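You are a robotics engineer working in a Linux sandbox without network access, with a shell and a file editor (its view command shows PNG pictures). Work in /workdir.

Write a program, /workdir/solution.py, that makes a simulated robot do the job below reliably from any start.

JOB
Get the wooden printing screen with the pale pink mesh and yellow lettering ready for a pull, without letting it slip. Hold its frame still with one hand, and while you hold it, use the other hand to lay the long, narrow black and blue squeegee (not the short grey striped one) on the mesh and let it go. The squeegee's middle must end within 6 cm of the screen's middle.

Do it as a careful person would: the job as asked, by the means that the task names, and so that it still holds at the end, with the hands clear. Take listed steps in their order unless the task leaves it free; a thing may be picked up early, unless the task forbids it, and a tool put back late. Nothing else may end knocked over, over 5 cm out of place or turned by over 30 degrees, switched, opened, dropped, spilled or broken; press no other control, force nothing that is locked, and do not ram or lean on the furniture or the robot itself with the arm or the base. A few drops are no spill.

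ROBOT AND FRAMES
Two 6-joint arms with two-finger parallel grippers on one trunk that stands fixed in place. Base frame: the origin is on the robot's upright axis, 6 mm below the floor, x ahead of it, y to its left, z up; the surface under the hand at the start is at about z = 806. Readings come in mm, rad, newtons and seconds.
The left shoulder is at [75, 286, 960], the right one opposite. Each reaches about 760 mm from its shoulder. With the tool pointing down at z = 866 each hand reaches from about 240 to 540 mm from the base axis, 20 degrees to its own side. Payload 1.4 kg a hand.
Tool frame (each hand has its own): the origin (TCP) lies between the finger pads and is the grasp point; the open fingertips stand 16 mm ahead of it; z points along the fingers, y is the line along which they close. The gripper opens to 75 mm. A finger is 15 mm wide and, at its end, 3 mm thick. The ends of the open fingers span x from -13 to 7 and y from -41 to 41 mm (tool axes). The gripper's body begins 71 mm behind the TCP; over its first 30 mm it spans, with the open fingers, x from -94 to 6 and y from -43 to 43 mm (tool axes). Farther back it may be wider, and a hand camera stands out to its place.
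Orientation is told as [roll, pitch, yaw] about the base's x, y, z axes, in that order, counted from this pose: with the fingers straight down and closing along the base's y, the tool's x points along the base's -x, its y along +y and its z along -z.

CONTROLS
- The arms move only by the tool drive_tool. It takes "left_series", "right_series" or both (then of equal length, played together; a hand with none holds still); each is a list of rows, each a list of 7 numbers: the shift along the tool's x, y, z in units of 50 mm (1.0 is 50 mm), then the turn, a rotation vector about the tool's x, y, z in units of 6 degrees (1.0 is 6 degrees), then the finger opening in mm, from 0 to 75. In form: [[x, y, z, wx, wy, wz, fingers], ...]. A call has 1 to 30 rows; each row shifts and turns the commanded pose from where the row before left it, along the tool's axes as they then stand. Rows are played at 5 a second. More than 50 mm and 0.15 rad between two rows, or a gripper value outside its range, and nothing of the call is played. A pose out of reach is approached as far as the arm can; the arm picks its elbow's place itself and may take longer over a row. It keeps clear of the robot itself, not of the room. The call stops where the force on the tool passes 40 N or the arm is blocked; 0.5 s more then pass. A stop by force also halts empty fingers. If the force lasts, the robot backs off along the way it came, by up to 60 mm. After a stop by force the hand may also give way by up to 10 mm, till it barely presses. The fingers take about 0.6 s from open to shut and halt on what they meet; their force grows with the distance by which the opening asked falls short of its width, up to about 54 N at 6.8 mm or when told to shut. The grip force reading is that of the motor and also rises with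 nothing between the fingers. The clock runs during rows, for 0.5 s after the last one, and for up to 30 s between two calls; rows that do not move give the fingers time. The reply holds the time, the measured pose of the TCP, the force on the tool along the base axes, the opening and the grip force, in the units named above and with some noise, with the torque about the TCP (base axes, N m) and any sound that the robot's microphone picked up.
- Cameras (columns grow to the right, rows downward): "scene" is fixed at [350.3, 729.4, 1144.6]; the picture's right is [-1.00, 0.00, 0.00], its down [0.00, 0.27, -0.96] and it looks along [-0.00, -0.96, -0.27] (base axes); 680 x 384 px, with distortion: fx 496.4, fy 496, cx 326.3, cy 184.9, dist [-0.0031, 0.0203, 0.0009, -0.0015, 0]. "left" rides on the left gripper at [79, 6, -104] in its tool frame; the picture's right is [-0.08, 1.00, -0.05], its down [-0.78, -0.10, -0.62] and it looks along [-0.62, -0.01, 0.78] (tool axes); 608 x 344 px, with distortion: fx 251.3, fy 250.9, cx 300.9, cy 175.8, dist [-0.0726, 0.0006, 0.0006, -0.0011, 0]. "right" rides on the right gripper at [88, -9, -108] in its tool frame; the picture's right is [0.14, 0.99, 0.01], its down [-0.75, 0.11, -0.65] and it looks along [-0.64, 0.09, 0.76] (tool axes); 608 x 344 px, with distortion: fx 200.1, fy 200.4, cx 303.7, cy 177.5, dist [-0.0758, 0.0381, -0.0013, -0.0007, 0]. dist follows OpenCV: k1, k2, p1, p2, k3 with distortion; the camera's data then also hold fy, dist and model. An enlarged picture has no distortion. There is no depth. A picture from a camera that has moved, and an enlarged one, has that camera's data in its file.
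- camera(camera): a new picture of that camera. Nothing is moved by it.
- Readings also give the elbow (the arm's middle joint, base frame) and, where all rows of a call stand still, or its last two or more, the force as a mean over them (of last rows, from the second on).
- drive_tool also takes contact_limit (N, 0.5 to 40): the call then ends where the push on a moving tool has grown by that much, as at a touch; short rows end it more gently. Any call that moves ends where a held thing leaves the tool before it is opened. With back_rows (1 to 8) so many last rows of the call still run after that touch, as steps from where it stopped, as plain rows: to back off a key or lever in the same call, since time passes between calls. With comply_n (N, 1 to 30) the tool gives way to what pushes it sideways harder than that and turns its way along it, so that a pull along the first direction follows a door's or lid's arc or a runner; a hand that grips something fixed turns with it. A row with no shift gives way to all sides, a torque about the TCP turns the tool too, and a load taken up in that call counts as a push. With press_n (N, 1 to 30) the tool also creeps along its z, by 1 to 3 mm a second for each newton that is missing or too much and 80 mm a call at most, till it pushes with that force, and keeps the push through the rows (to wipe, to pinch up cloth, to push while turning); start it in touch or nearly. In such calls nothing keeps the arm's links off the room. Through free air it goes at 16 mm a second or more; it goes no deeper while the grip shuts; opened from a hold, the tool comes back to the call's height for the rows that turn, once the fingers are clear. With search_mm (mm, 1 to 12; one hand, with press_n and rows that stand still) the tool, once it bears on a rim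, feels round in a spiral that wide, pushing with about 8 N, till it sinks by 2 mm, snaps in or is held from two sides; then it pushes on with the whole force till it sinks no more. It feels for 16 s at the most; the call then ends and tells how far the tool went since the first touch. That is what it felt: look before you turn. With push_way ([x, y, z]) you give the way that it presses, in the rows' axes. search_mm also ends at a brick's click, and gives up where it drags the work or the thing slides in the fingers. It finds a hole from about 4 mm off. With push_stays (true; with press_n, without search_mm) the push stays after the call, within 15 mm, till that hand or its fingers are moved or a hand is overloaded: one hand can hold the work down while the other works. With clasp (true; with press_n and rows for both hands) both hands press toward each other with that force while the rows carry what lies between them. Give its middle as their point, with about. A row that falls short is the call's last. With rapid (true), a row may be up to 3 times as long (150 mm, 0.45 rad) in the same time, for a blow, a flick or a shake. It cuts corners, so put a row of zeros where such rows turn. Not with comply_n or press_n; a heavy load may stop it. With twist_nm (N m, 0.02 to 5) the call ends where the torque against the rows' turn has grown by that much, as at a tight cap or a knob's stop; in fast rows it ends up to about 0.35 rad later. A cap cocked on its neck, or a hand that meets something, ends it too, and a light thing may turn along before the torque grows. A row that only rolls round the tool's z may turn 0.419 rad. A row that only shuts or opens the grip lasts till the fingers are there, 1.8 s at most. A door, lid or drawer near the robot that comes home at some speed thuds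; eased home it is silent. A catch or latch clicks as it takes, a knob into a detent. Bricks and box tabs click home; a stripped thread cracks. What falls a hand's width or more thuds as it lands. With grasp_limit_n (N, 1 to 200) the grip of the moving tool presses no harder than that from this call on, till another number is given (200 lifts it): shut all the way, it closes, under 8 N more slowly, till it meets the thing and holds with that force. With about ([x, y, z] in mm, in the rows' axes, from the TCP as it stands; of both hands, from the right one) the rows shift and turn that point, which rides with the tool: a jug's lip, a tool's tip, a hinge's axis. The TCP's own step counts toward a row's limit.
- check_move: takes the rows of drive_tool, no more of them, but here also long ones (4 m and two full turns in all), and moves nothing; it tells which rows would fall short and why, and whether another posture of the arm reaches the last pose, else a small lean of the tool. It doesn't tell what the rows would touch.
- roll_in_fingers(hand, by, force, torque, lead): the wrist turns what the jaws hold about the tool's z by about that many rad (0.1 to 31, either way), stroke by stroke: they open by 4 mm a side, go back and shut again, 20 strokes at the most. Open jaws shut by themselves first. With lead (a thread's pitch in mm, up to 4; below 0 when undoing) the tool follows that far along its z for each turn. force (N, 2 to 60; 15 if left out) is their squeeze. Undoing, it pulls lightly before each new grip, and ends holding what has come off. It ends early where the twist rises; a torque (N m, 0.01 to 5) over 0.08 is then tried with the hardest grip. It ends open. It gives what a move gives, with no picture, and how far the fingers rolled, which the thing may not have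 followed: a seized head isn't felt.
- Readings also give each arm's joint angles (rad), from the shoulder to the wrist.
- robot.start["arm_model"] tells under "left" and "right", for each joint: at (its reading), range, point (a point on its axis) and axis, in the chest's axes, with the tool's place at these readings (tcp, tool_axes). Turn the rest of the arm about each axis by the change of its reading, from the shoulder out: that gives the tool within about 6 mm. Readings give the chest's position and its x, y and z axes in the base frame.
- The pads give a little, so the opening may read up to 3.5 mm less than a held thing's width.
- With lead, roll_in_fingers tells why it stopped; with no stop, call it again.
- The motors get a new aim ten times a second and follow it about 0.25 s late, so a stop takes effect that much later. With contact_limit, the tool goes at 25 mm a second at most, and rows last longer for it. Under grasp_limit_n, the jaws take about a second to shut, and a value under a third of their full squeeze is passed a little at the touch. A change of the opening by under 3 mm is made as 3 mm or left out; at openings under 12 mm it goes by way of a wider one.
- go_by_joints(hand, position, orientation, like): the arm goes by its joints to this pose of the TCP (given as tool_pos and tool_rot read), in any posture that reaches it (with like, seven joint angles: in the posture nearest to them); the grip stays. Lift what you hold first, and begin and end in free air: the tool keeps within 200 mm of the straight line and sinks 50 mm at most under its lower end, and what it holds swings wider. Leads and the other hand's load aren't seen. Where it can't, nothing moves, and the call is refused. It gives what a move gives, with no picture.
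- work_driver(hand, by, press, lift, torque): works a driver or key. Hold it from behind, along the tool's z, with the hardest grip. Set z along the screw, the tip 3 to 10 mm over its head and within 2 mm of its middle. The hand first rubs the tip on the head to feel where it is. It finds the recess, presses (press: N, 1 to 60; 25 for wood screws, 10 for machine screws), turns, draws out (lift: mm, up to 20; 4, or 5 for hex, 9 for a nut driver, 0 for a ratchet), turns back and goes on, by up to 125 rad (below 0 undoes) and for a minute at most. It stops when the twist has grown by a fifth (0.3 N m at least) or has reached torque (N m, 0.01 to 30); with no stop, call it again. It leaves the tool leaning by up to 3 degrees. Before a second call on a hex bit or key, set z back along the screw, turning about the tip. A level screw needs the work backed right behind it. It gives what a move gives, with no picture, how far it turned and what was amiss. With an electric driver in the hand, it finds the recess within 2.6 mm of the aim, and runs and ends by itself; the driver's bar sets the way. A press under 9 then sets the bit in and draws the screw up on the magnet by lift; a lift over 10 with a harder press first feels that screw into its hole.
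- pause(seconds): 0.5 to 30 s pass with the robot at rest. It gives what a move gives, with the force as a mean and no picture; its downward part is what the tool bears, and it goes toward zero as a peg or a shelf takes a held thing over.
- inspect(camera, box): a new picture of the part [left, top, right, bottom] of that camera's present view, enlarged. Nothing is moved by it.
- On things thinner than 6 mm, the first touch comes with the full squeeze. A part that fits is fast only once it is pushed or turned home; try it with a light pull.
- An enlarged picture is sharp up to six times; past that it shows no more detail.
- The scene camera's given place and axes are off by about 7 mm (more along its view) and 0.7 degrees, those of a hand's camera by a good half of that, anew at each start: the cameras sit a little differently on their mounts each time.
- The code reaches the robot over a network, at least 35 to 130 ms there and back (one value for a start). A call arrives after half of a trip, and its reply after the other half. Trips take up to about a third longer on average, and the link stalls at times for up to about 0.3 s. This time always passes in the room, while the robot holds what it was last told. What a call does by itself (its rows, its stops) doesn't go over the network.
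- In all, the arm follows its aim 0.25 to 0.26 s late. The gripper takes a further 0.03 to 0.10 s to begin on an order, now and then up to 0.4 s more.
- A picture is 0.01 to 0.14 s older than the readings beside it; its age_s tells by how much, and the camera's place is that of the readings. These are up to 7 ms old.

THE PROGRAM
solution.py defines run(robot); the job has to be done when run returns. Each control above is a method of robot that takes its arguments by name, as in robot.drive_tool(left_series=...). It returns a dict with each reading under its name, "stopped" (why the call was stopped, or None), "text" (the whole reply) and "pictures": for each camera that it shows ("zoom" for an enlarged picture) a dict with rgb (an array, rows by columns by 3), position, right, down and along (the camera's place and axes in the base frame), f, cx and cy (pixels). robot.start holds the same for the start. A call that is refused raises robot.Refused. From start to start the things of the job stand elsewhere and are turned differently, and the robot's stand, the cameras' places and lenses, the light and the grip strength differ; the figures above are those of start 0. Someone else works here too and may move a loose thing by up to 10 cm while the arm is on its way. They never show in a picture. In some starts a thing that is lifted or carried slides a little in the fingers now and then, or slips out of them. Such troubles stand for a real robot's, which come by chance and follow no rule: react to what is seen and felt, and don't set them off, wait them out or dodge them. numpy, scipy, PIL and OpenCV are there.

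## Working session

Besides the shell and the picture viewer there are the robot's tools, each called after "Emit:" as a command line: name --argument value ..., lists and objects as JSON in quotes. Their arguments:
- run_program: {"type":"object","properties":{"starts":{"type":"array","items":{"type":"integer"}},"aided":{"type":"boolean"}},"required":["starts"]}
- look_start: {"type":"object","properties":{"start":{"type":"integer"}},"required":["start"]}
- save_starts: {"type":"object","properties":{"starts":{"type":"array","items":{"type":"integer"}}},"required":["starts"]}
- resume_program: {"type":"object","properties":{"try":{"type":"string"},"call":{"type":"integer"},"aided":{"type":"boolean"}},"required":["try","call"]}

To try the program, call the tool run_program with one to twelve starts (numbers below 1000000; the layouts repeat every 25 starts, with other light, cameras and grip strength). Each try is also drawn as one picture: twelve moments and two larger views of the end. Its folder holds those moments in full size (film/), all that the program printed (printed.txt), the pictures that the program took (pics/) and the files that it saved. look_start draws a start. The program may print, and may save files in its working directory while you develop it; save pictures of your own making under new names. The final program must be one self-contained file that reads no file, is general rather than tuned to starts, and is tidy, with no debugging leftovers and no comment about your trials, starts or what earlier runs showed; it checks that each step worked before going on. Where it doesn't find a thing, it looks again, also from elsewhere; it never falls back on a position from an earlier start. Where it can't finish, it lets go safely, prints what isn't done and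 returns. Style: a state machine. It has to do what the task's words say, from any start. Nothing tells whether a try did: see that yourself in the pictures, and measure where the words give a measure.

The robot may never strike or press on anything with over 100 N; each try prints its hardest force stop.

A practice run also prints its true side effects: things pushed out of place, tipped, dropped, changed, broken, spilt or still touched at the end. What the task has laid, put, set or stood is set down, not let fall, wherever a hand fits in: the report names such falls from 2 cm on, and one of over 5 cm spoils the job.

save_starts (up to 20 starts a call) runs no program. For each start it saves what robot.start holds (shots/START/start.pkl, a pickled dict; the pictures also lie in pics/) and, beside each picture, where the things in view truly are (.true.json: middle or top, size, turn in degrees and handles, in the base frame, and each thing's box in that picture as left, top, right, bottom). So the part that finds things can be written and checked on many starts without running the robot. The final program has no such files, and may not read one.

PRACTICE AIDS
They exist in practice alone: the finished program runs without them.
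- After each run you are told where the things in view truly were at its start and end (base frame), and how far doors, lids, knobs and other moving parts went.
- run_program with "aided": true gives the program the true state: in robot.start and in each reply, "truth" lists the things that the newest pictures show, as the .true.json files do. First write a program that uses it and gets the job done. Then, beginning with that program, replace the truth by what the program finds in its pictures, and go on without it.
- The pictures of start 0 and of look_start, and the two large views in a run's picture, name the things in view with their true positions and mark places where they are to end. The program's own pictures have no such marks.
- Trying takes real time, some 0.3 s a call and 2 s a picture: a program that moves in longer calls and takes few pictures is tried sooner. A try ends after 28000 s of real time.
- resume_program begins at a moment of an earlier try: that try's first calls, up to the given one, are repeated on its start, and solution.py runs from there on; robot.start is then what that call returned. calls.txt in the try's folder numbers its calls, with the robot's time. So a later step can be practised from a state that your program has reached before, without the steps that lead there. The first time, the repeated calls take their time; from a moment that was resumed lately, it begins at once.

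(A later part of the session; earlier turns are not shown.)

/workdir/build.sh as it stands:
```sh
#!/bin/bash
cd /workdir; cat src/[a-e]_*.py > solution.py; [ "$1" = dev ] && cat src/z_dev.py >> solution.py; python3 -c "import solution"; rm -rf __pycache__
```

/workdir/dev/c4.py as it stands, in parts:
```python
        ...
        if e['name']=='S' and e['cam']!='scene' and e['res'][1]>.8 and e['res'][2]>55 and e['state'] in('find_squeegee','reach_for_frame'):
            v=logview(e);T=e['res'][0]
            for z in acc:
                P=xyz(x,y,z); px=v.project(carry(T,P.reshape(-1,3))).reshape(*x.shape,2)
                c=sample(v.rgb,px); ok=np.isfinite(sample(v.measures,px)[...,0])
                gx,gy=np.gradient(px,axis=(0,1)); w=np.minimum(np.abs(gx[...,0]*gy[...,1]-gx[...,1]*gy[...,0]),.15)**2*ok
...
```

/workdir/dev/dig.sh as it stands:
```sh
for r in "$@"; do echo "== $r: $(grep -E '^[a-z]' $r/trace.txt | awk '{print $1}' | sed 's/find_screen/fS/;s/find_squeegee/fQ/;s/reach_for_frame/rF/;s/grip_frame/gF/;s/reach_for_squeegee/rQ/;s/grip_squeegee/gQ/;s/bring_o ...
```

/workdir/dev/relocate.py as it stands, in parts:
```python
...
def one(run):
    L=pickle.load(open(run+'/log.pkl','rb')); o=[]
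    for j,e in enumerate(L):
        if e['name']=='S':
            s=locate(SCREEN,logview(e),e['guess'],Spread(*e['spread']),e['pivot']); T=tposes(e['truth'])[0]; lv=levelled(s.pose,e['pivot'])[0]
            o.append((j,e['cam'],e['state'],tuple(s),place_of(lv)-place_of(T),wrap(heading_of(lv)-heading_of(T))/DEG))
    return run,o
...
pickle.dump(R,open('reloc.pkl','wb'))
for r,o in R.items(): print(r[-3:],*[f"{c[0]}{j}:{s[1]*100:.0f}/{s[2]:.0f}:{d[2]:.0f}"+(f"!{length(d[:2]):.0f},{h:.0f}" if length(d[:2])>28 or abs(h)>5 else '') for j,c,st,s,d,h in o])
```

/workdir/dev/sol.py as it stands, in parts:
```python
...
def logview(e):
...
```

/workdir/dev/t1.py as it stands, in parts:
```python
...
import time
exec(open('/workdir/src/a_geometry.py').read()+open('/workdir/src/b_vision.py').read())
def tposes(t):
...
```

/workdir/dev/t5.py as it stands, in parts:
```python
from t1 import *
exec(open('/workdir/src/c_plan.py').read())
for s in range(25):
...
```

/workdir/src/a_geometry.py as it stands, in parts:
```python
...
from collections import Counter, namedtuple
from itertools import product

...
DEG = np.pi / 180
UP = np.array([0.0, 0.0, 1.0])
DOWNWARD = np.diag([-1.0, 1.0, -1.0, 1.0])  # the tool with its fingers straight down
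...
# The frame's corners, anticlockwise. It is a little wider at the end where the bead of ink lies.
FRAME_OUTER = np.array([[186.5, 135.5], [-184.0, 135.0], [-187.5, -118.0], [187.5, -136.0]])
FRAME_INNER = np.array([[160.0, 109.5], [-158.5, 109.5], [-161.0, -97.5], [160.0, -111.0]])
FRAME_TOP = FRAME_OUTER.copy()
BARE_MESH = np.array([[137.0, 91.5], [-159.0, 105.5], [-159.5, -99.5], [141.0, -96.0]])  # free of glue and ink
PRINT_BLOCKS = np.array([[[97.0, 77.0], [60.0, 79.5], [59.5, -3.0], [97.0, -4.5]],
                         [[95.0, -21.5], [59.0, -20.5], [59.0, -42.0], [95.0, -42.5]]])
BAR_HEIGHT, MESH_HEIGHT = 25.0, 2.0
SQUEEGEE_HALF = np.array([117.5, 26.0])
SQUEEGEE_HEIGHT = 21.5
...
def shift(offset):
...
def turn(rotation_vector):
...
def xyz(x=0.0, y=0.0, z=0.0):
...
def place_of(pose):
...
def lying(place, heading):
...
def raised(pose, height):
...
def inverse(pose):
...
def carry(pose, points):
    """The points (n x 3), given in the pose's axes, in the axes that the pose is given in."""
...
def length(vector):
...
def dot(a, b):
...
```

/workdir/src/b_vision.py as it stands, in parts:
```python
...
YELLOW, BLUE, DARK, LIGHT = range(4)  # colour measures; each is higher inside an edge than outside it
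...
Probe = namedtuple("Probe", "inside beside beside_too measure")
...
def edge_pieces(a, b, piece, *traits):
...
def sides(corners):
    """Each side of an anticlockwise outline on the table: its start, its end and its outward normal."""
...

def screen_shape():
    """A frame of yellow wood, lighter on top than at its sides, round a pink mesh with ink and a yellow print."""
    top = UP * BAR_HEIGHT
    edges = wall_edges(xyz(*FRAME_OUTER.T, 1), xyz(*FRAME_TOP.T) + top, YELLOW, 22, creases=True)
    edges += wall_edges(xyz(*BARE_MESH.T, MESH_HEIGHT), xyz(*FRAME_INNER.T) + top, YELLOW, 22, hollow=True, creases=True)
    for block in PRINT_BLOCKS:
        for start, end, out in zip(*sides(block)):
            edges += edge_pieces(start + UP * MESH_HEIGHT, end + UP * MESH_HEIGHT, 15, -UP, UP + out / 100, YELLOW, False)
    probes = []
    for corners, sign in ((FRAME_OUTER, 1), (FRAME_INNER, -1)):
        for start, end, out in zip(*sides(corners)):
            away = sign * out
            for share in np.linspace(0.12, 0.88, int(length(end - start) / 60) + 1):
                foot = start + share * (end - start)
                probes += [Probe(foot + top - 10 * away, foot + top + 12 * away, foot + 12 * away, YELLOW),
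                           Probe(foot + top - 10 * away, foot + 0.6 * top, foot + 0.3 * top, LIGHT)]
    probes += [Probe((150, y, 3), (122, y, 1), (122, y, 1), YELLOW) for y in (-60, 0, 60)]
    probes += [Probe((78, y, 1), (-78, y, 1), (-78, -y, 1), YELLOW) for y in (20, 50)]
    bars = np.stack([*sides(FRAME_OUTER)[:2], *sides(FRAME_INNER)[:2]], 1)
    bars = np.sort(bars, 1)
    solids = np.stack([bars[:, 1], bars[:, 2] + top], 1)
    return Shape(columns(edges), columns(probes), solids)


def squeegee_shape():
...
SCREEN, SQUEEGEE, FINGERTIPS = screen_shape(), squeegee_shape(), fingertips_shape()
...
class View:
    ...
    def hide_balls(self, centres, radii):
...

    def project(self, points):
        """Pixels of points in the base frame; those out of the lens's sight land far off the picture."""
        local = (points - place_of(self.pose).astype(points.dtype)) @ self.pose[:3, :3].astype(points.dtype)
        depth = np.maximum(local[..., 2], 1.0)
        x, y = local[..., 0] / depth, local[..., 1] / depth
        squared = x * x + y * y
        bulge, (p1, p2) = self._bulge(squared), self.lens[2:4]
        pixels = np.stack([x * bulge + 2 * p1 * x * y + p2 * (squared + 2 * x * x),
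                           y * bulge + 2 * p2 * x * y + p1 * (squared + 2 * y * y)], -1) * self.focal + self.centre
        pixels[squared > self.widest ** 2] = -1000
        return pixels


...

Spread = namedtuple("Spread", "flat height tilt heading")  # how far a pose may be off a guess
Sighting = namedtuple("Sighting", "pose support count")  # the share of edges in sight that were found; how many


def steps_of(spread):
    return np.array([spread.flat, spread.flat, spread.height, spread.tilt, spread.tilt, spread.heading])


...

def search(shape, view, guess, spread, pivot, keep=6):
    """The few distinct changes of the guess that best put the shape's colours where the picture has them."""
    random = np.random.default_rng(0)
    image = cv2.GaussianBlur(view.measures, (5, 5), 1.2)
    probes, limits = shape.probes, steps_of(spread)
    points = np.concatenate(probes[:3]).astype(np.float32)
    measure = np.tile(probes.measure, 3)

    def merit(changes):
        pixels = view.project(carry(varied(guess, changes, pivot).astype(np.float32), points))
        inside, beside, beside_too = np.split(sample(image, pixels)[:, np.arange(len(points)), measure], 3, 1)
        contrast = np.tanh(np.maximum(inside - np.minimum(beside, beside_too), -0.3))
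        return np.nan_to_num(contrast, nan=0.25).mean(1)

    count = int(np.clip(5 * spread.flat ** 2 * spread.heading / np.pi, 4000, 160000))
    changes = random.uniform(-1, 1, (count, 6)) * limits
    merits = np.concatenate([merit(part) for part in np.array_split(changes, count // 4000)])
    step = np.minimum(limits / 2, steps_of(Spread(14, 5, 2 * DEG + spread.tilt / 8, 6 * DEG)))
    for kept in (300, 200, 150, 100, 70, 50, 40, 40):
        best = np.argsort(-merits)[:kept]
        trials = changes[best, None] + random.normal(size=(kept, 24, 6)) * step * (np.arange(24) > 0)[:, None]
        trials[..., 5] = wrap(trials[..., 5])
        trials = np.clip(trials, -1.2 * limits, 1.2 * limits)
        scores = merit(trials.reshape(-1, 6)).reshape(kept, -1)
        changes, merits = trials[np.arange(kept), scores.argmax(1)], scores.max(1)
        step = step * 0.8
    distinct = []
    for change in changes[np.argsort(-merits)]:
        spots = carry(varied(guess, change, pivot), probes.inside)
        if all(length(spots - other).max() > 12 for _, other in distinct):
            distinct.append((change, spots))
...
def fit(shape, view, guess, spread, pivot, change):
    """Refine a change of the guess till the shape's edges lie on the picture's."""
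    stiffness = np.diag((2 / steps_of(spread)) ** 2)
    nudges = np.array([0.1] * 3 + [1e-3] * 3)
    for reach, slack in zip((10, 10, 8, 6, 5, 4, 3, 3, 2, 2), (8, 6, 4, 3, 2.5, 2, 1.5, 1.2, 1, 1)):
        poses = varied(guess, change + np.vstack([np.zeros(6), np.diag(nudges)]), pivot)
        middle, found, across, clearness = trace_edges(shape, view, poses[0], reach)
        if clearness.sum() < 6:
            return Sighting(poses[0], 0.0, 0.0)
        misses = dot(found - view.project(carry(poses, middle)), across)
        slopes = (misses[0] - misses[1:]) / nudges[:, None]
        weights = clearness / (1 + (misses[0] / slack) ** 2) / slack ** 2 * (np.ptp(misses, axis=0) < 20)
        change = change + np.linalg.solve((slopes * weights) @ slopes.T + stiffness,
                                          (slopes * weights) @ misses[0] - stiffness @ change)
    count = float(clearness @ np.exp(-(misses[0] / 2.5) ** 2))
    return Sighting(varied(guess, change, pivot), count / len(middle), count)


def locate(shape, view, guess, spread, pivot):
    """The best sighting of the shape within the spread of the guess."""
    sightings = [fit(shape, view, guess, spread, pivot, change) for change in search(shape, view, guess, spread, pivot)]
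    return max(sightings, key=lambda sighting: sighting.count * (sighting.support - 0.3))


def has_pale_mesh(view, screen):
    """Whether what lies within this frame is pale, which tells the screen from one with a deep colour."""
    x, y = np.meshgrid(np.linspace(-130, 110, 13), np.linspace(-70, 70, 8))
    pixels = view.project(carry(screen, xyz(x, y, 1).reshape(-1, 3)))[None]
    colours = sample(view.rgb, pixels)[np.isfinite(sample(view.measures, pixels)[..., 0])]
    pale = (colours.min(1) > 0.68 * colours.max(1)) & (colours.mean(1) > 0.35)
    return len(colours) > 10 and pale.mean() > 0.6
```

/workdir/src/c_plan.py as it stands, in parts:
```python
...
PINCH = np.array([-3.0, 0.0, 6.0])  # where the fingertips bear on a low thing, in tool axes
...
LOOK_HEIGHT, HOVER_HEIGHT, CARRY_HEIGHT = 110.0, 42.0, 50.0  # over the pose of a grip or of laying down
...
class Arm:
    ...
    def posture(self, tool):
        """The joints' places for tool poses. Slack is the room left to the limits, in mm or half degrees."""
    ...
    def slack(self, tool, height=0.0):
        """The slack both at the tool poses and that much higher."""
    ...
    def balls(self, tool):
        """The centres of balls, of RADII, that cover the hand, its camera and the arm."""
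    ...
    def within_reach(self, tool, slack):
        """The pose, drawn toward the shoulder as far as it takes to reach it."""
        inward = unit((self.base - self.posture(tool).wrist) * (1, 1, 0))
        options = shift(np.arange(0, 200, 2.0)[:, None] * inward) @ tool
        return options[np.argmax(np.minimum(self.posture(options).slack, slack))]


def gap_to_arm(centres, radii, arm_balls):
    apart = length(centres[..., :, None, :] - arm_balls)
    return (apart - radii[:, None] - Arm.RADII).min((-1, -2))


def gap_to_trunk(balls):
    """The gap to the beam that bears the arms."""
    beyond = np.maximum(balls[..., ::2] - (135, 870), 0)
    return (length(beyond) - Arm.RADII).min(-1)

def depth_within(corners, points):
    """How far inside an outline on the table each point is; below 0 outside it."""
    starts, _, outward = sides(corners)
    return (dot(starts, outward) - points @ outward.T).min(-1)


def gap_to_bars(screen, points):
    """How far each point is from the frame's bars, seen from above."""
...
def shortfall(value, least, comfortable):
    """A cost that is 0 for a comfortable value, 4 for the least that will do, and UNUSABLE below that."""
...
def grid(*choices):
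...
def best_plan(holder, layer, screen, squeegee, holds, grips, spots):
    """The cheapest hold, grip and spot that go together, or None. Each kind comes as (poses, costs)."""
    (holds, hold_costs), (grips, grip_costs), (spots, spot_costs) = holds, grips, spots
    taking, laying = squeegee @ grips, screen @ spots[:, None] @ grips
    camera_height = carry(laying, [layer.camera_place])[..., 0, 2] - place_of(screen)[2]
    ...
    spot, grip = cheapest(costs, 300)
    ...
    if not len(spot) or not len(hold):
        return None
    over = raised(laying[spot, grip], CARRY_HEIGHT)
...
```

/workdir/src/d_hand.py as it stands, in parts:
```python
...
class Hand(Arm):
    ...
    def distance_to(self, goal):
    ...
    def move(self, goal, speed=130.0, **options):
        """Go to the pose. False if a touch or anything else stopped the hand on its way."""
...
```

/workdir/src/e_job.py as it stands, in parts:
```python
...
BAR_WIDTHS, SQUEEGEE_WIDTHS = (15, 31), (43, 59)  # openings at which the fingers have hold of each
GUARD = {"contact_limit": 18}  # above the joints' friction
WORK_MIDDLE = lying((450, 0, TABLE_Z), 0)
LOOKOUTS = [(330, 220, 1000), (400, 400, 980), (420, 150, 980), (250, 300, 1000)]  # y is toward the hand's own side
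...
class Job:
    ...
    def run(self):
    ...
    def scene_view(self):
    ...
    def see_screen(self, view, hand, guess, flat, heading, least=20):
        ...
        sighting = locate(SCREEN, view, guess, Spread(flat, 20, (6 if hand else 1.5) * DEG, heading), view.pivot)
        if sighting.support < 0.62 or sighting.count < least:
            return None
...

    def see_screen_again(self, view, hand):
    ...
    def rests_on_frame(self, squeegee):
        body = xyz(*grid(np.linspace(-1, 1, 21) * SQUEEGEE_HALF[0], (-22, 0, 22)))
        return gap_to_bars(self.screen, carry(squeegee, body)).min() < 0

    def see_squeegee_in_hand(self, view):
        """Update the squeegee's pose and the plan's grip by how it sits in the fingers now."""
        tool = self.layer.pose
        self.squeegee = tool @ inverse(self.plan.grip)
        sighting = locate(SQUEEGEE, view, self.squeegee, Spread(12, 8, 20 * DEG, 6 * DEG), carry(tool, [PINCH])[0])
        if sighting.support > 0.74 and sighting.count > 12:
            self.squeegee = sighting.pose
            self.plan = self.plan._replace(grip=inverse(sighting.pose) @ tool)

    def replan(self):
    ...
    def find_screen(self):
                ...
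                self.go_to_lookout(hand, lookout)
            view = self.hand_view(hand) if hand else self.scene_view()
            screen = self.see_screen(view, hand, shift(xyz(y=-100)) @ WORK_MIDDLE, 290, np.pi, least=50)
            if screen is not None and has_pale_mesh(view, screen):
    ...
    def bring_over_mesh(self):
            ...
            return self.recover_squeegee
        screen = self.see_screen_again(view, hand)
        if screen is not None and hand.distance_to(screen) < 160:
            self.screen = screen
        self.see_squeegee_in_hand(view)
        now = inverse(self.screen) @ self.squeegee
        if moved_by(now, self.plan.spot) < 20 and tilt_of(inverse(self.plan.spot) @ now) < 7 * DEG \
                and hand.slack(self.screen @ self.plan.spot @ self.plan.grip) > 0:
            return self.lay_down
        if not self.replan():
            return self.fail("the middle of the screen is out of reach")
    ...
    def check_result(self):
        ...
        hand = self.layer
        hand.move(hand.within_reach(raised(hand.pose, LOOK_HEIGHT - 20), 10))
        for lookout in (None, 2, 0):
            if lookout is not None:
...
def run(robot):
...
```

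```bash
cd /workdir && sed -n '/^lift/,/^check/p' runs/009_start118/trace.txt; sed -n '/^lay_down/,/^let_sq/p' runs/008_start101/trace.txt;  grep -E 'peach|^[a-z]|grip r' runs/008_start108/trace.txt
```

```text
lift #42 t66 w 51.7 26.0
  TRUE peach [468.0, -145.0, 815.0] 86.0 0 [802.0, 827.0]
  TRUE long  [398.0, 148.0, 840.0] 26.0 3 [824.0, 856.0]
    mv l [ 0.  0. 50.] err [-10.5   6.3 -22.6] [ 1.6  2.8 -0.3] F [1.3, 0.1, -5.5]
  TRUE long  [409.0, 141.0, 860.0] 26.0 1 [848.0, 872.0]
    mv l [10.5 -6.3 22.6] err [ 0.4 -0.2 -0.9] [0.  0.3 0.3] F [-0.6, 1.0, -5.8]
bring_over_mesh #44 t69 w 51.7 26.0
  L14 left S sup 0.85 n 63 err [ 32.1 -16.8  -0.5] 3.0 truetilt 0 tilt [ 0.2 -0.1] t1.0
  L15 left Q sup 0.89 n 34 err [ 9.5 -9.   8.3] 3.0 truetilt 1 tilt [-1.1 -1.7] t0.3
  inhand pinch [-11.9   0.   14.7] -> [-13.2   0.6  17.5] rot [ 1.   1.  -0.4]
  PLAN hold [-45. 122.] h-6| grip s-13 l33 h29->-24| off [  3.4 -13.6] skew -18 roll 0 room 34 slack 53
  TRUE long  [473.0, -98.0, 859.0] -27.0 4 [842.0, 877.0]
    mv l [  49.2 -243.8   -7.1] err [ 5.3  4.5 10.9] [ 0.5 -1.1  0.4] F [-8.2, 10.7, -3.4]
bring_over_mesh #47 t74 w 51.7 26.0
  L16 left S sup 0.69 n 49 err [  2.3 -23.7  14.3] 3.1 truetilt 0 tilt [ 1.9 -2.3] t1.0
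  L17 left Q sup 0.97 n 35 err [  0.8 -25.3  14.7] 3.4 truetilt 4 tilt [-9.7  7.6] t0.3
  inhand pinch [-13.2   0.6  17.5] -> [-12.4   1.2  17.2] rot [ 8.4 -1.   0.1]
  PLAN hold [-45. 122.] h-1| grip s-12 l32 h-24->-16| off [  1.8 -13.9] skew -18 roll 0 room 33 slack 37
  TRUE long  [473.0, -99.0, 867.0] -27.0 4 [850.0, 885.0]
    mv l [0.  0.  9.5] err [ 0.8 -0.8 -1.4] [0. 0. 0.] F [-3.2, 4.3, -4.7]
  TRUE long  [465.0, -131.0, 866.0] -23.0 9 [850.0, 881.0]
    mv l [ -3.2 -28.6  -3.3] err [-2.6 -1.6  2.2] [ 0.3 -0.2 -0.8] F [-8.4, 7.5, -4.5]
bring_over_mesh #51 t79 w 51.7 26.0
  L18 left S sup 0.78 n 51 err [  1.6 -19.7  14. ] 3.6 truetilt 0 tilt [-0.3 -0.4] t0.9
  L19 left Q sup 0.84 n 25 err [  3.9 -24.   13.9] 3.3 truetilt 9 tilt [-0.6  0.6] t0.3
  inhand pinch [-12.4   1.2  17.2] -> [-13.1   1.2  17.4] rot [ 0.5  0.2 -0. ]
lay_down #53 t80 w 51.7 26.0
  TRUE long  [463.0, -127.0, 851.0] -22.0 10 [834.0, 868.0]
    mv l [ -0.7   3.6 -15.1] err [-0.5 -0.6  0.2] [ 0.2  0.3 -0.1] F [0.7, -1.1, -0.4]
  TRUE long  [466.0, -128.0, 841.0] -22.0 10 [825.0, 857.0]
    mv l [  0.5   0.6 -14.2] err [ 2.1 -1.5  4. ] [-0.1 -0.1  0. ] F [0.6, -0.8, -0.1]
  TRUE long  [465.0, -127.0, 825.0] -22.0 10 [809.0, 841.0]
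    mv l [ -2.1   1.5 -16. ] err [ 0.1 -0.7  0.2] [-0.1 -0.1  0. ] F [1.4, -2.9, 0.1]
  TRUE long  [468.0, -131.0, 821.0] -22.0 11 [804.0, 838.0]
  touch [ 3.2 -3.7 -4.5] [-0.6, 2.2, 1.4]
let_squeegee_go #57 t87 w 51.7 26.0
  TRUE long  [468.0, -134.0, 816.0] -22.0 0 [805.0, 827.0]
  grip l (75.0,) 74.6 0.0 [-1.6, 2.1, 1.6] z 848.1 1.5s
    mv l [ 0.  0. 42.] err [ -2.3   3.5 -20.9] [ 1.   0.9 -0.1] F [-2.8, 2.7, -3.1]
    mv l [ 2.3 -3.5 20.9] err [ 2.4 -0.8  0.8] [-0.2 -0.3  0.1] F [-0.6, 0.4, -2.1]
check_result #60 t91 w 74.6 26.0
lay_down #44 t104 w 51.7 26.4
  TRUE long  [468.0, -120.0, 858.0] -24.0 8 [843.0, 873.0]
    mv l [  7.8   1.8 -14. ] err [ 1.9 -3.1  4.9] [-0.5 -0.2 -0.2] F [5.5, -5.8, -0.4]
  TRUE long  [466.0, -117.0, 848.0] -24.0 8 [832.0, 864.0]
    mv l [-1.9  3.1 -4.9] err [ 0.3  0.9 -5.2] [-0.1  0.5  0.1] F [2.4, -2.8, -0.4]
  TRUE long  [467.0, -118.0, 845.0] -24.0 8 [830.0, 859.0]
    mv l [-0.3 -0.9 -8.8] err [ 1.4 -0.7  5.3] [-0.5 -0.2  0.2] F [2.5, -2.0, 0.6]
  TRUE long  [467.0, -115.0, 829.0] -24.0 8 [814.0, 844.0]
    mv l [ -1.4   0.7 -17.3] err [0.3 0.6 0.5] [ 0.  -0.1  0.2] F [-3.6, 4.1, -0.1]
  TRUE long  [470.0, -119.0, 823.0] -24.0 8 [807.0, 839.0]
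  touch [ 3.  -3.5 -5.5] [-1.0, 1.6, 1.2]
let_squeegee_go #49 t113 w 51.7 26.4
find_screen #0 t0 w 75.0 75.0
find_squeegee #2 t1 w 75.0 75.0
reach_for_frame #5 t20 w 75.0 75.0
grip_frame #16 t50 w 75.0 75.0
  TRUE peach [478.0, -149.0, 805.0] 72.0 0 [793.0, 818.0]
  grip r (0,) 26.3 16.4 [-4.2, 0.7, -0.3] z 826.7 6.2s
reach_for_squeegee #19 t58 w 75.0 26.3
  TRUE peach [478.0, -149.0, 806.0] 72.0 0 [793.0, 818.0]
  TRUE peach [478.0, -149.0, 805.0] 72.0 0 [793.0, 818.0]
  TRUE peach [478.0, -149.0, 806.0] 72.0 0 [793.0, 818.0]
  TRUE peach [478.0, -149.0, 805.0] 72.0 0 [793.0, 818.0]
grip_squeegee #28 t74 w 75.0 26.3
  TRUE peach [478.0, -149.0, 806.0] 72.0 0 [793.0, 818.0]
lift #32 t80 w 51.7 26.3
  TRUE peach [478.0, -149.0, 805.0] 72.0 0 [793.0, 818.0]
bring_over_mesh #34 t83 w 51.7 26.3
bring_over_mesh #37 t89 w 51.7 26.3
lay_down #39 t90 w 51.7 26.3
  TRUE peach [478.0, -149.0, 806.0] 72.0 0 [793.0, 818.0]
  TRUE peach [478.0, -149.0, 805.0] 72.0 0 [793.0, 818.0]
let_squeegee_go #43 t98 w 51.7 26.3
check_result #46 t102 w 74.8 26.3
let_frame_go #49 t105 w 74.8 26.3
  grip r (75.0,) 75.0 0.1 [2.9, -0.4, 0.6] z 826.5 1.7s
```

```bash
cd /workdir && export OMP_NUM_THREADS=1 && python3 - <<'E'
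def sub(p,*pairs):
    s=open(p).read()
    for a,b in pairs:
        assert a in s,(p,a)
        s=s.replace(a,b)
    open(p,'w').write(s)
sub('src/a_geometry.py',("FRAME_TOP = FRAME_OUTER.copy()\n",""),("[-159.5, -99.5], [141.0, -96.0]]","[-159.5, -97.0], [140.0, -109.5]]"))
sub('src/b_vision.py',("FRAME_TOP","FRAME_OUTER"),
("""    for corners, sign in ((FRAME_OUTER, 1), (FRAME_INNER, -1)):
        for start, end, out in zip(*sides(corners)):
            away = sign * out
            for share in np.linspace(0.12, 0.88, int(length(end - start) / 60) + 1):
                foot = start + share * (end - start)
                probes += [Probe(foot + top - 10 * away, foot + top + 12 * away, foot + 12 * away, YELLOW),
                           Probe(foot + top - 10 * away, foot + 0.6 * top, foot + 0.3 * top, LIGHT)]
    probes += [Probe((150, y, 3), (122, y, 1), (122, y, 1), YELLOW) for y in (-60, 0, 60)]
    probes += [Probe((78, y, 1), (-78, y, 1), (-78, -y, 1), YELLOW) for y in (20, 50)]
""","""    for corners, sign in ((FRAME_OUTER, 1), (FRAME_INNER, -1)):
        for start, end, out in zip(*sides(corners)):
            away = sign * out
            for share in np.linspace(0.12, 0.88, int(length(end - start) / 60) + 1):
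                foot = start + share * (end - start)
                clear = foot + away * (10 if sign > 0 else 8 - depth_within(BARE_MESH, foot))
                probes += [Probe(foot + top - 10 * away, clear + top, clear, YELLOW),
                           Probe(foot + top - 10 * away, foot + 0.6 * top, foot + 0.3 * top, LIGHT)]
    probes += [Probe((148, y, 3), (122, y, 1), (122, y, 1), YELLOW) for y in (-60, 0, 60)]
    for block in PRINT_BLOCKS:
        for start, end, out in zip(*sides(block)):
            start, end = start + UP * MESH_HEIGHT, end + UP * MESH_HEIGHT
            edges += edge_pieces(start, end, 15, -UP, UP + out / 100, YELLOW, False)
            probes.append(Probe(*((start + end) / 2 + way * out for way in (-9, 8, 8)), YELLOW))
"""),
("""    for block in PRINT_BLOCKS:
        for start, end, out in zip(*sides(block)):
            edges += edge_pieces(start + UP * MESH_HEIGHT, end + UP * MESH_HEIGHT, 15, -UP, UP + out / 100, YELLOW, False)
""",""),
("def screen_shape():",'''def depth_within(corners, points):
    """How far inside an outline on the table each point is; below 0 outside it."""
    starts, _, outward = sides(corners)
    return (dot(starts, outward) - points @ outward.T).min(-1)


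def screen_shape():'''),
('''Spread = namedtuple("Spread", "flat height tilt heading")  # how far a pose may be off a guess
''',""),
('''def steps_of(spread):
    return np.array([spread.flat, spread.flat, spread.height, spread.tilt, spread.tilt, spread.heading])
''','''def spread_of(flat, height, tilt, heading):
    """How far a pose may be off a guess: along x, y and z, then about them."""
    return np.array([flat, flat, height, tilt, tilt, heading])
'''),
("    probes, limits = shape.probes, steps_of(spread)\n","    probes = shape.probes\n"),
("5 * spread.flat ** 2 * spread.heading","5 * spread[0] * spread[1] * spread[5]"),
("(count, 6)) * limits","(count, 6)) * spread"),
("np.minimum(limits / 2, steps_of(Spread(14, 5, 2 * DEG + spread.tilt / 8, 6 * DEG)))","np.minimum(spread / 2, spread_of(14, 5, 2 * DEG + spread[4] / 8, 6 * DEG))"),
("-1.2 * limits, 1.2 * limits","-1.2 * spread, 1.2 * spread"),
("(2 / steps_of(spread))","(2 / spread)"),
("def search(shape, view, guess, spread, pivot, keep=6):","def search(shape, view, guess, spread, pivot, keep=5):"),
('''    """The best sighting of the shape within the spread of the guess."""
    sightings = [fit(shape, view, guess, spread, pivot, change) for change in search(shape, view, guess, spread, pivot)]
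    return max(sightings, key=lambda sighting: sighting.count * (sighting.support - 0.3))
''','''    """The best sighting of the shape within the spread of the guess."""
    def best_of(guess, changes, *others):
        sightings = [fit(shape, view, guess, spread, pivot, change) for change in changes]
        return max(*sightings, *others, key=lambda sighting: sighting.count * (sighting.support - 0.3))

    near = np.minimum(spread, spread_of(16, 12, 3 * DEG, 4 * DEG))
    changes = [np.zeros(6)] + search(shape, view, guess, spread, pivot) + search(shape, view, guess, near, pivot, keep=3)
    return best_of(guess, changes)
'''),
("    def project(self, points):",'''    def in_axes_of(self, pose):
        view = copy(self)
        view.pose = inverse(pose) @ self.pose
        return view

    def project(self, points):'''))
s=open('src/b_vision.py').read()
a=s.index('    def best_of'); b=s.index('def has_pale_mesh')
s=s[:a]+'''    near = np.minimum(spread, spread_of(16, 12, 3 * DEG, 4 * DEG))
    changes = [np.zeros(6)] + search(shape, view, guess, spread, pivot, 6) + search(shape, view, guess, near, pivot, 3)
    sightings = [fit(shape, view, guess, spread, pivot, change) for change in changes]
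    return max(sightings, key=lambda sighting: sighting.count * (sighting.support - 0.3))


'''+s[b:]
s=s.replace("pivot, keep=5):","pivot, keep):")
open('src/b_vision.py','w').write(s)
sub('src/a_geometry.py',("from itertools","from copy import copy\nfrom itertools"))
sub('src/c_plan.py',('''def depth_within(corners, points):
    """How far inside an outline on the table each point is; below 0 outside it."""
    starts, _, outward = sides(corners)
    return (dot(starts, outward) - points @ outward.T).min(-1)


''',""))
sub('src/d_hand.py',("Spread(","spread_of("))
sub('src/e_job.py',("Spread(","spread_of("))
E
cat >> dev/sol.py <<'E'
def Spread(*a): return spread_of(*a) if len(a)==4 else np.array(a)
def sub(p,*pairs):
    p='/workdir/src/'+p; s=open(p).read()
    for a,b in pairs:
        assert a in s,(p,a)
        s=s.replace(a,b)
    open(p,'w').write(s)
E
cd dev; python3 - <<'E'
s=open('relocate.py').read()
s=s.replace("            s=locate(SCREEN,logview(e),","""            v=logview(e)
            if e['state']=='bring_over_mesh' and run[-12:-9]<'010':
                Q=L[j+1]['guess']; P=carry(Q,xyz(*grid(np.linspace(-108,108,13),(-13,13)),11)); v.hide_balls(P,[21]*len(P))
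            s=locate(SCREEN,v,""").replace("for j,c,st,s,d,h in o])","for j,c,st,s,d,h in o if s[2]>15 and (s[1]<.8 or length(d[:2])>35)])")
open('relocate.py','w').write(s)
E
time python3 relocate.py '00[689]_*'
```

```text
t22 l1:75/102:-6 l13:74/52:3
rt3 l11:60/23:20 l13:75/79:3
rt9 l18:77/66:8!34,-2
100
101
102
104 r8:80/39:1 l11:78/26:-9
105
106 l1:93/144:-3!36,5 l10:79/75:-6!32,5
107
108
110
111 l6:74/91:1
112
113
114
115 l1:73/128:-12
116 l13:80/31:3
117
118 r8:79/35:-3
119
120 r3:73/73:-7
121
123
124
real	6m53.318s
user	12m0.198s
sys	1m12.257s
```

```bash
cd /workdir/dev && export OMP_NUM_THREADS=1 && python3 - <<'E'
from sol import *
sub('c_plan.py',('''        return options[np.argmax(np.minimum(self.posture(options).slack, slack))]
''','''        return options[np.argmax(np.minimum(self.posture(options).slack, slack))]

    def viewpoint(self, target, other_balls, height=165.0):
        """A pose short of the target, clear of the other arm, from which the camera shows it ahead of the fingers."""
        x, y, _ = target - self.base
        back = np.arange(70, 331, 20.0)
        lean = np.arctan2(back, height) * 0.6 - 5 * DEG
        options = lying(target, np.arctan2(y, x)) @ shift(xyz(-back, 0, height)) @ turn(xyz(y=-lean)) @ DOWNWARD
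        costs = back / 60 + shortfall(self.slack(options), 5, 30)
        return options[np.argmin(costs + shortfall(gap_to_arm(self.balls(options), self.RADII, other_balls), 20, 70))]
'''))
sub('e_job.py',('''        tool = self.layer.pose
        self.squeegee = tool @ inverse(self.plan.grip)
        sighting = locate(SQUEEGEE, view, self.squeegee, spread_of(12, 8, 20 * DEG, 6 * DEG), carry(tool, [PINCH])[0])
        if sighting.support > 0.74 and sighting.count > 12:
            self.squeegee = sighting.pose
            self.plan = self.plan._replace(grip=inverse(sighting.pose) @ tool)
''','''        tool, grip = self.layer.pose, self.plan.grip
        sighting = locate(SQUEEGEE, view.in_axes_of(tool @ inverse(grip)), np.eye(4), SLIDE, carry(grip, [PINCH])[0])
        if sighting.support > 0.74 and sighting.count > 12:
            self.plan = self.plan._replace(grip=inverse(sighting.pose) @ grip)
        view.hide_balls(carry(tool @ inverse(self.plan.grip), SQUEEGEE_BODY), np.full(len(SQUEEGEE_BODY), 14))
'''),
("Update the squeegee's pose and the plan's grip by how it sits in the fingers now.","Update the plan's grip by how the squeegee sits in the fingers now, and mask it in the view."),
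('''        body = xyz(*grid(np.linspace(-1, 1, 21) * SQUEEGEE_HALF[0], (-22, 0, 22)))
        return gap_to_bars(self.screen, carry(squeegee, body)).min() < 0''','''        return gap_to_bars(self.screen, carry(squeegee, SQUEEGEE_BODY)).min() < 0'''),
('''GUARD = {"contact_limit": 18}  # above the joints' friction
''','''GUARD = {"contact_limit": 26}  # above the joints' friction
SQUEEGEE_BODY = xyz(*grid(np.linspace(-114, 114, 21), (-22, 0, 22)), SQUEEGEE_HEIGHT / 2)
SLIDE = np.array([20, 3, 8, 0.7 * DEG, 25 * DEG, 2 * DEG])  # how the squeegee can shift and turn between the pads
'''),
('''        screen = self.see_screen_again(view, hand)
        if screen is not None and hand.distance_to(screen) < 160:
            self.screen = screen
        self.see_squeegee_in_hand(view)
''','''        self.see_squeegee_in_hand(view)
        screen = self.see_screen_again(view, hand)
        if screen is not None and hand.distance_to(screen) < 160:
            self.screen = screen
        self.squeegee = hand.pose @ inverse(self.plan.grip)
'''),
("sighting.support < 0.62","sighting.support < 0.64"),
('''        hand.move(hand.within_reach(raised(hand.pose, LOOK_HEIGHT - 20), 10))
''','''        hand.move(hand.viewpoint(place_of(self.screen), self.holder.balls(self.holder.pose)))
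'''),
("        self.scene_view()\n        return None","        return None"))
E
cd .. && ./build.sh dev
```

```text
(no output)
```

Emit:
run_program --starts '[201,204,209,215,216,218,221,224]'

```text
start 201: the program ran to its end; ended at 124 s after 59 calls; force stops 0; side effects: none; picture: runs/010_start201/film.png
truly, at the start (base frame, mm): peach printing screen middle [470.0, -135.0, 818.0], turned 84.0 degrees; long squeegee middle [452.0, 146.0, 817.0], turned 47.0 degrees
truly, at the end (base frame, mm): peach printing screen middle [470.0, -135.0, 818.0], turned 84.0 degrees; long squeegee middle [469.0, -123.0, 819.0], turned -15.0 degrees; inky rag middle [734.0, -352.0, 812.0], its own corners [[758.0, -330.0, 806.0], [830.0, -387.0, 806.0], [775.0, -395.0, 807.0], [680.0, -273.0, 808.0]], 55% lying open; ink spatula middle [921.0, -330.0, 908.0], turned 21.0 degrees; transfer offcut middle [742.0, -606.0, 806.0], its own corners [[654.0, -567.0, 806.0], [646.0, -622.0, 806.0], [830.0, -646.0, 806.0], [837.0, -590.0, 806.0]], 100% lying open; ink tub middle [945.0, -341.0, 856.0], turned -88.0 degrees; inky plastic bag middle [944.0, -341.0, 839.0]
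14 states; The squeegee's middle is 3 mm from the screen's. Done: the squeegee lies in the middle of the mesh and both hands are clear.

start 204: the program ran to its end; ended at 119 s after 53 calls; force stops 0; side effects: none; picture: runs/010_start204/film.png
truly, at the start (base frame, mm): peach printing screen middle [397.0, -155.0, 810.0], turned 78.0 degrees; long squeegee middle [438.0, 156.0, 809.0], turned 27.0 degrees
truly, at the end (base frame, mm): peach printing screen middle [397.0, -155.0, 810.0], turned 78.0 degrees; long squeegee middle [389.0, -136.0, 811.0], turned -29.0 degrees; inky rag middle [609.0, -430.0, 805.0], its own corners [[635.0, -411.0, 798.0], [699.0, -478.0, 799.0], [643.0, -479.0, 800.0], [566.0, -345.0, 800.0]], 55% lying open; ink spatula middle [796.0, -433.0, 900.0], turned 13.0 degrees; sponge middle [723.0, 216.0, 808.0]; sponge middle [742.0, 205.0, 828.0]
13 states; The squeegee's middle is 14 mm from the screen's. Done: the squeegee lies in the middle of the mesh and both hands are clear.

start 209: the program ran to its end; ended at 120 s after 55 calls; force stops 0; side effects: none; picture: runs/010_start209/film.png
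truly, at the start (base frame, mm): peach printing screen middle [316.0, -80.0, 812.0], turned -172.0 degrees; long squeegee middle [332.0, 422.0, 811.0], turned -174.0 degrees; sponge middle [638.0, 321.0, 810.0]; sponge middle [658.0, 315.0, 830.0]
truly, at the end (base frame, mm): peach printing screen middle [317.0, -80.0, 812.0], turned -172.0 degrees; long squeegee middle [314.0, -77.0, 813.0], turned 116.0 degrees; sponge middle [638.0, 321.0, 810.0]; sponge middle [658.0, 315.0, 830.0]; inky rag middle [636.0, -335.0, 806.0], its own corners [[659.0, -311.0, 800.0], [733.0, -366.0, 800.0], [678.0, -376.0, 801.0], [579.0, -258.0, 801.0]], 55% lying open
14 states; The squeegee's middle is 1 mm from the screen's. Done: the squeegee lies in the middle of the mesh and both hands are clear.

start 215: the program ran to its end; ended at 115 s after 50 calls; force stops 0; side effects: none; picture: runs/010_start215/film.png
truly, at the start (base frame, mm): peach printing screen middle [431.0, -271.0, 816.0], turned -173.0 degrees; long squeegee middle [486.0, 194.0, 815.0], turned 64.0 degrees
truly, at the end (base frame, mm): peach printing screen middle [431.0, -271.0, 816.0], turned -173.0 degrees; long squeegee middle [391.0, -256.0, 817.0], turned -74.0 degrees; inky rag middle [740.0, -443.0, 811.0], its own corners [[764.0, -421.0, 804.0], [836.0, -478.0, 805.0], [781.0, -486.0, 806.0], [687.0, -363.0, 806.0]], 55% lying open; transfer offcut middle [747.0, -697.0, 804.0], its own corners [[659.0, -657.0, 804.0], [651.0, -712.0, 804.0], [835.0, -737.0, 804.0], [842.0, -681.0, 804.0]], 100% lying open
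13 states; The squeegee's middle is 36 mm from the screen's. Done: the squeegee lies in the middle of the mesh and both hands are clear.

start 216: the program ran to its end; ended at 144 s after 72 calls; force stops 0; side effects: none; picture: runs/010_start216/film.png
truly, at the start (base frame, mm): peach printing screen middle [530.0, -191.0, 811.0], turned -118.0 degrees; long squeegee middle [528.0, 223.0, 810.0], turned -108.0 degrees
truly, at the end (base frame, mm): peach printing screen middle [531.0, -191.0, 811.0], turned -118.0 degrees; long squeegee middle [526.0, -167.0, 812.0], turned 135.0 degrees; inky rag middle [771.0, -450.0, 805.0], its own corners [[797.0, -429.0, 799.0], [865.0, -491.0, 799.0], [809.0, -496.0, 800.0], [723.0, -367.0, 801.0]], 55% lying open
15 states; The squeegee's middle is 20 mm from the screen's. Done: the squeegee lies in the middle of the mesh and both hands are clear.

start 218: the program ran to its end; ended at 127 s after 59 calls; force stops 0; side effects: none; picture: runs/010_start218/film.png
truly, at the start (base frame, mm): peach printing screen middle [467.0, -146.0, 815.0], turned 86.0 degrees; long squeegee middle [410.0, 140.0, 813.0], turned 26.0 degrees
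truly, at the end (base frame, mm): peach printing screen middle [467.0, -146.0, 815.0], turned 86.0 degrees; long squeegee middle [462.0, -132.0, 816.0], turned -22.0 degrees; inky rag middle [740.0, -459.0, 809.0], its own corners [[763.0, -435.0, 803.0], [838.0, -488.0, 803.0], [783.0, -499.0, 804.0], [681.0, -383.0, 804.0]], 55% lying open; sponge middle [728.0, 197.0, 812.0]
14 states; The squeegee's middle is 9 mm from the screen's. Done: the squeegee lies in the middle of the mesh and both hands are clear.

start 221: the program ran to its end; ended at 119 s after 57 calls; force stops 0; side effects: none; picture: runs/010_start221/film.png
truly, at the start (base frame, mm): peach printing screen middle [534.0, -143.0, 820.0], turned -155.0 degrees; long squeegee middle [444.0, 190.0, 818.0], turned 26.0 degrees; inky rag middle [648.0, -471.0, 814.0], its own corners [[674.0, -452.0, 808.0], [738.0, -517.0, 808.0], [682.0, -519.0, 809.0], [604.0, -386.0, 809.0]], 55% lying open
truly, at the end (base frame, mm): peach printing screen middle [534.0, -143.0, 820.0], turned -155.0 degrees; long squeegee middle [522.0, -136.0, 821.0], turned -47.0 degrees; inky rag middle [648.0, -471.0, 814.0], its own corners [[674.0, -452.0, 808.0], [738.0, -517.0, 808.0], [682.0, -519.0, 809.0], [604.0, -386.0, 809.0]], 55% lying open; ink spatula middle [835.0, -472.0, 909.0], turned 14.0 degrees; ink tub middle [858.0, -485.0, 858.0], turned -95.0 degrees; inky plastic bag middle [857.0, -485.0, 841.0]; blank transfer sheet middle [928.0, -313.0, 808.0], its own corners [[792.0, -205.0, 808.0], [775.0, -394.0, 808.0], [1064.0, -420.0, 808.0], [1081.0, -231.0, 808.0]], 100% lying open; transfer offcut middle [624.0, -724.0, 808.0], its own corners [[541.0, -674.0, 808.0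], [528.0, -728.0, 808.0], [707.0, -774.0, 808.0], [721.0, -719.0, 808.0]], 100% lying open; wrapper scrap middle [821.0, -621.0, 809.0], its own corners [[799.0, -602.0, 810.0], [798.0, -638.0, 809.0], [844.0, -639.0, 808.0], [845.0, -603.0, 808.0]], 100% lying open; grey squeegee middle [977.0, -314.0, 819.0], turned -95.0 degrees; clear tape scrap middle [928.0, -147.0, 809.0], its own corners [[872.0, -125.0, 808.0], [870.0, -165.0, 808.0], [985.0, -168.0, 809.0], [986.0, -128.0, 810.0]], 100% lying open
14 states; The squeegee's middle is 6 mm from the screen's. Done: the squeegee lies in the middle of the mesh and both hands are clear.

start 224: the program ran to its end; ended at 122 s after 53 calls; force stops 0; side effects: none; picture: runs/010_start224/film.png
truly, at the start (base frame, mm): peach printing screen middle [392.0, -136.0, 803.0], turned 95.0 degrees; long squeegee middle [477.0, 161.0, 802.0], turned 84.0 degrees
truly, at the end (base frame, mm): peach printing screen middle [392.0, -137.0, 803.0], turned 95.0 degrees; long squeegee middle [392.0, -123.0, 804.0], turned 167.0 degrees; sponge middle [662.0, 278.0, 801.0]; sponge middle [683.0, 271.0, 821.0]; inky rag middle [649.0, -378.0, 797.0], its own corners [[672.0, -355.0, 791.0], [745.0, -411.0, 791.0], [690.0, -420.0, 792.0], [593.0, -300.0, 792.0]], 55% lying open
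13 states; The squeegee's middle is 10 mm from the screen's. Done: the squeegee lies in the middle of the mesh and both hands are clear.
```

```bash
cd /workdir && bash dev/dig.sh runs/010_*; sed -n '/^reach_for_sq/,/^let_sq/p' runs/010_start216/trace.txt; grep -h inhand runs/010_*/trace.txt
```

```text
== runs/010_start201: fS fQ rF gF rQ gQ lift B B B D O C E 
== runs/010_start204: fS fQ rF gF rQ gQ lift B B D O C E 
== runs/010_start209: fS fQ rF gF rQ gQ lift B B B D O C E 
== runs/010_start215: fS fQ rF gF rQ gQ lift B B D O C E 
  #42 left hand out of reach, approached as far as the arm can: row 1 (row 1: the arm can't take that pose from this posture; short by 0.0 mm and 0.052 rad)
== runs/010_start216: fS fQ rF gF rQ rQ gQ lift B B B D O C E 
== runs/010_start218: fS fQ rF gF rQ gQ lift B B B D O C E 
== runs/010_start221: fS fQ rF gF rQ gQ lift B B B D O C E 
== runs/010_start224: fS fQ rF gF rQ gQ lift B B D O C E 
reach_for_squeegee #21 t51 w 74.9 22.8
  PLAN hold [ -38. -114.] h-32| grip s60 l32 h68->-48| off [-17.4  21.9] skew -18 roll 0 room 22 slack 7
    mv l [169.8 -65.7 -72.9] err [-0.1  2.1  6.1] [-0.4 -0.6 -0.3] F [-5.3, 2.8, -1.5]
  L6 left S sup 0.00 n 0 [ 533.8 -194.5  798.1] tilt [0. 0.] t2.9
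  L7 left Q sup 0.99 n 55 [529.5 223.2 795.3] tilt [ 0.9 -1.1] t2.1
    mv l [  7.8  10.5 -74.2] err [ 1.3 -3.1  3.8] [-0.2 -0.5  0.5] F [-0.2, -0.3, 1.3]
    mv l [-1.3  3.1 -3.8] err [-0.2  0.2 -2. ] [ 0.2  0.1 -0. ] F [0.0, -1.3, 1.7]
  L8 left S sup 0.00 n 0 [ 533.8 -194.5  798.1] tilt [0. 0.] t2.4
  L9 left Q sup 0.94 n 31 [472.1 267.4 796.9] tilt [ 0.3 -0.9] t1.6
reach_for_squeegee #28 t66 w 74.9 22.8
  PLAN hold [ -38. -114.] h-32| grip s60 l32 h68->-48| off [-17.4  21.9] skew -18 roll 0 room 22 slack 7
    mv l [ 0.   0.  52.9] err [ -2.    1.5 -13.7] [ 0.6  1.4 -0.1] F [-2.5, 1.3, -2.9]
    mv l [ 2.  -1.5 13.7] err [ 0.5  0.3 -0.9] [0.1 0.3 0. ] F [0.4, 0.5, -1.8]
    mv l [-58.6  41.7  17.9] err [ 1.7 -1.3  4.6] [ 0.  -0.4 -0.2] F [7.8, -4.7, 2.1]
  L10 left S sup 0.00 n 0 [ 533.8 -194.5  798.1] tilt [0. 0.] t1.7
  L11 left Q sup 1.00 n 52 [472.  266.5 795.8] tilt [ 0.4 -1.1] t1.0
    mv l [  0.3   0.9 -72.5] err [ 2.4  0.5 11. ] [-0.4 -1.6  0. ] F [-0.3, -1.2, 2.0]
    mv l [ -2.4  -0.5 -11. ] err [-1.1  1.8 -2.8] [ 0.3  0.3 -0. ] F [-6.2, 2.2, 0.4]
    mv l [ 1.1 -1.8  2.8] err [-1.  -0.6 -2. ] [ 0.2  0.3 -0.3] F [2.2, -0.8, 1.5]
  L12 left S sup 0.00 n 0 [ 533.8 -194.5  798.1] tilt [0. 0.] t2.3
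  L13 left Q sup 0.94 n 61 [471.7 260.  796.9] tilt [ 0.3 -0.7] t1.3
    mv l [-1.5 -7.2  2.5] err [-0.2  1.8 -0.6] [0.1 0.3 0.1] F [-4.3, 2.6, -0.4]
    mv l [  0.2  -1.8 -13.4] err [ 4.  -1.1  4.5] [-0.3 -0.6  0.2] F [-0.5, 0.6, 2.9]
    mv l [ -4.    1.1 -24.5] err [-1.6 -0.5 -1.7] [0.1 0.4 0. ] F [-0.5, 0.4, 1.8]
grip_squeegee #41 t90 w 74.9 22.8
  L14 left Q sup 0.95 n 60 [472.5 258.2 796.8] tilt [ 0.3 -1. ] t1.0
  touch [ 0.  -0.3 -4.5] [-0.5, 0.1, 5.1]
  grip l (0,) 51.7 52.0 [-0.4, -0.6, 6.0] z 816.7 1.6s
lift #45 t96 w 51.7 22.8
    mv l [ 0.  0. 50.] err [ -4.1  -1.3 -24.8] [-0.7  1.3  0.2] F [0.2, 0.4, -4.0]
    mv l [ 4.1  1.3 24.8] err [-1.6 -3.1 -2.8] [-0.7  0.5  0.4] F [-0.5, 0.8, -4.8]
bring_over_mesh #47 t98 w 51.7 22.8
  L15 left Q sup 0.84 n 34 [-1.1 -0.4  0.9] tilt [-0.  -0.6] t0.4
  inhand pinch [59.9  0.  14.7] -> [60.9  0.7 14.4] rot [ 0.   0.6 -0.3]
  L16 left S sup 0.00 n 0 [ 533.8 -194.5  798.1] tilt [0. 0.] t1.8
  PLAN hold [ -38. -114.] h-32| grip s61 l31 h67->-47| off [-17.4  21.9] skew -18 roll 0 room 22 slack 6
    mv l [  44.7 -315.5    3.3] err [-1.4 12.1  0.5] [ 3.2 -0.3  0.5] F [-7.5, 7.3, -2.8]
bring_over_mesh #50 t107 w 51.7 22.8
  L17 left Q sup 0.95 n 40 [-0.3  1.5 -3.1] tilt [-0.   1.6] t0.4
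  inhand pinch [60.9  0.7 14.4] -> [61.6 -0.  15.9] rot [ 0.  -1.6 -0.7]
  L18 left S sup 0.89 n 41 [ 526.3 -201.8  803.7] tilt [0.2 1.2] t1.7
  PLAN hold [ -38. -114.] h-33| grip s62 l33 h-47->-48| off [-17.4  21.9] skew -18 roll 0 room 22 slack 17
    mv l [-2.8  2.8 15. ] err [ -1.6   1.5 -15.9] [1.1 1.1 0.1] F [2.1, -2.2, -3.7]
    mv l [ 1.6 -1.5 15.9] err [-1.3  0.4  0.3] [-0.2  0.1 -0.6] F [8.0, -8.4, -1.6]
    mv l [ -2.  -20.4 -10.3] err [ 1.1  1.  -1.2] [ 0.9  0.2 -0.2] F [7.0, -8.1, -0.9]
bring_over_mesh #55 t114 w 51.7 22.8
  L19 left Q sup 0.95 n 40 [-0.1  0.   0. ] tilt [-0.   0.1] t0.7
  inhand pinch [61.6 -0.  15.9] -> [61.8 -0.1 15.7] rot [ 0.  -0.1  0. ]
  L20 left S sup 0.95 n 60 [ 526.4 -203.   804.7] tilt [0.  0.3] t2.6
lay_down #57 t115 w 51.7 22.8
    mv l [ -0.   -2.4 -10.6] err [-0.6  1.3  0.3] [ 0.1 -0.   0.2] F [-0.3, 0.1, -2.5]
    mv l [  0.6  -1.3 -14.3] err [ 1.9 -2.7 11.1] [-1.2 -0.7  0. ] F [2.9, -2.3, -0.2]
    mv l [ -1.9   2.7 -11.1] err [ 1.4 -1.8  5.4] [-0.7 -0.4 -0.1] F [-5.8, 6.0, -2.2]
    mv l [ -1.4   1.8 -17.4] err [-0.7 -0.5  2.3] [ 0.1 -0.1  0.1] F [0.6, 0.2, -0.5]
  touch [  3.2  -3.2 -13.2] [-1.3, 1.4, 0.3]
let_squeegee_go #62 t125 w 51.7 22.8
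  inhand pinch [-11.1   0.   14.7] -> [-11.5   0.5  18.1] rot [ 0.  -1.2 -0.3]
  inhand pinch [-11.5   0.5  18.1] -> [-11.6   0.6  18.3] rot [ 0.   0.1 -0. ]
  inhand pinch [-11.6   0.6  18.3] -> [-11.6   0.6  17.9] rot [ 0.  -0.3  0. ]
  inhand pinch [-8.6  0.  14.7] -> [-8.6  0.  14.7] rot [ 0. -0.  0.]
  inhand pinch [-8.6  0.  14.7] -> [-7.4  0.4 16.2] rot [-0.   1.1 -0.3]
  inhand pinch [ 0.   0.  14.1] -> [-1.7  0.  14.8] rot [0.  0.4 0.2]
  inhand pinch [-1.7  0.  14.8] -> [ 2.3 -0.  15.8] rot [-0.  -0.7 -0. ]
  inhand pinch [ 2.3 -0.  15.8] -> [ 4.4 -0.1 16. ] rot [-0.  -0.1 -0.1]
  inhand pinch [-58.8   0.   14.7] -> [-58.7   0.2  17.1] rot [0.1 0.  0.2]
  inhand pinch [-58.7   0.2  17.1] -> [-59.1   0.4  17.2] rot [ 0.1 -0.2  0. ]
  inhand pinch [59.9  0.  14.7] -> [60.9  0.7 14.4] rot [ 0.   0.6 -0.3]
  inhand pinch [60.9  0.7 14.4] -> [61.6 -0.  15.9] rot [ 0.  -1.6 -0.7]
  inhand pinch [61.6 -0.  15.9] -> [61.8 -0.1 15.7] rot [ 0.  -0.1  0. ]
  inhand pinch [-15.1   0.   14.7] -> [-12.9   0.4  16.1] rot [0.1 1.7 0.2]
  inhand pinch [-12.9   0.4  16.1] -> [-15.6   0.5  16.5] rot [ 0.   0.2 -0. ]
  inhand pinch [-15.6   0.5  16.5] -> [-15.3   0.4  15.6] rot [-0.  -0.5  0.1]
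  inhand pinch [-55.9   0.   14.7] -> [-56.4   0.2  16.3] rot [0.1 0.6 0.1]
  inhand pinch [-56.4   0.2  16.3] -> [-56.5   0.3  16.6] rot [ 0.1  0.3 -0.1]
  inhand pinch [-56.5   0.3  16.6] -> [-56.5   0.2  16.4] rot [ 0.1 -0.4  0.1]
  inhand pinch [-1.6  0.  14.1] -> [-1.9  0.2 15.3] rot [-0.1 -0.9 -0.2]
  inhand pinch [-1.9  0.2 15.3] -> [-1.9  0.3 14.6] rot [-0.   0.5 -0. ]
```

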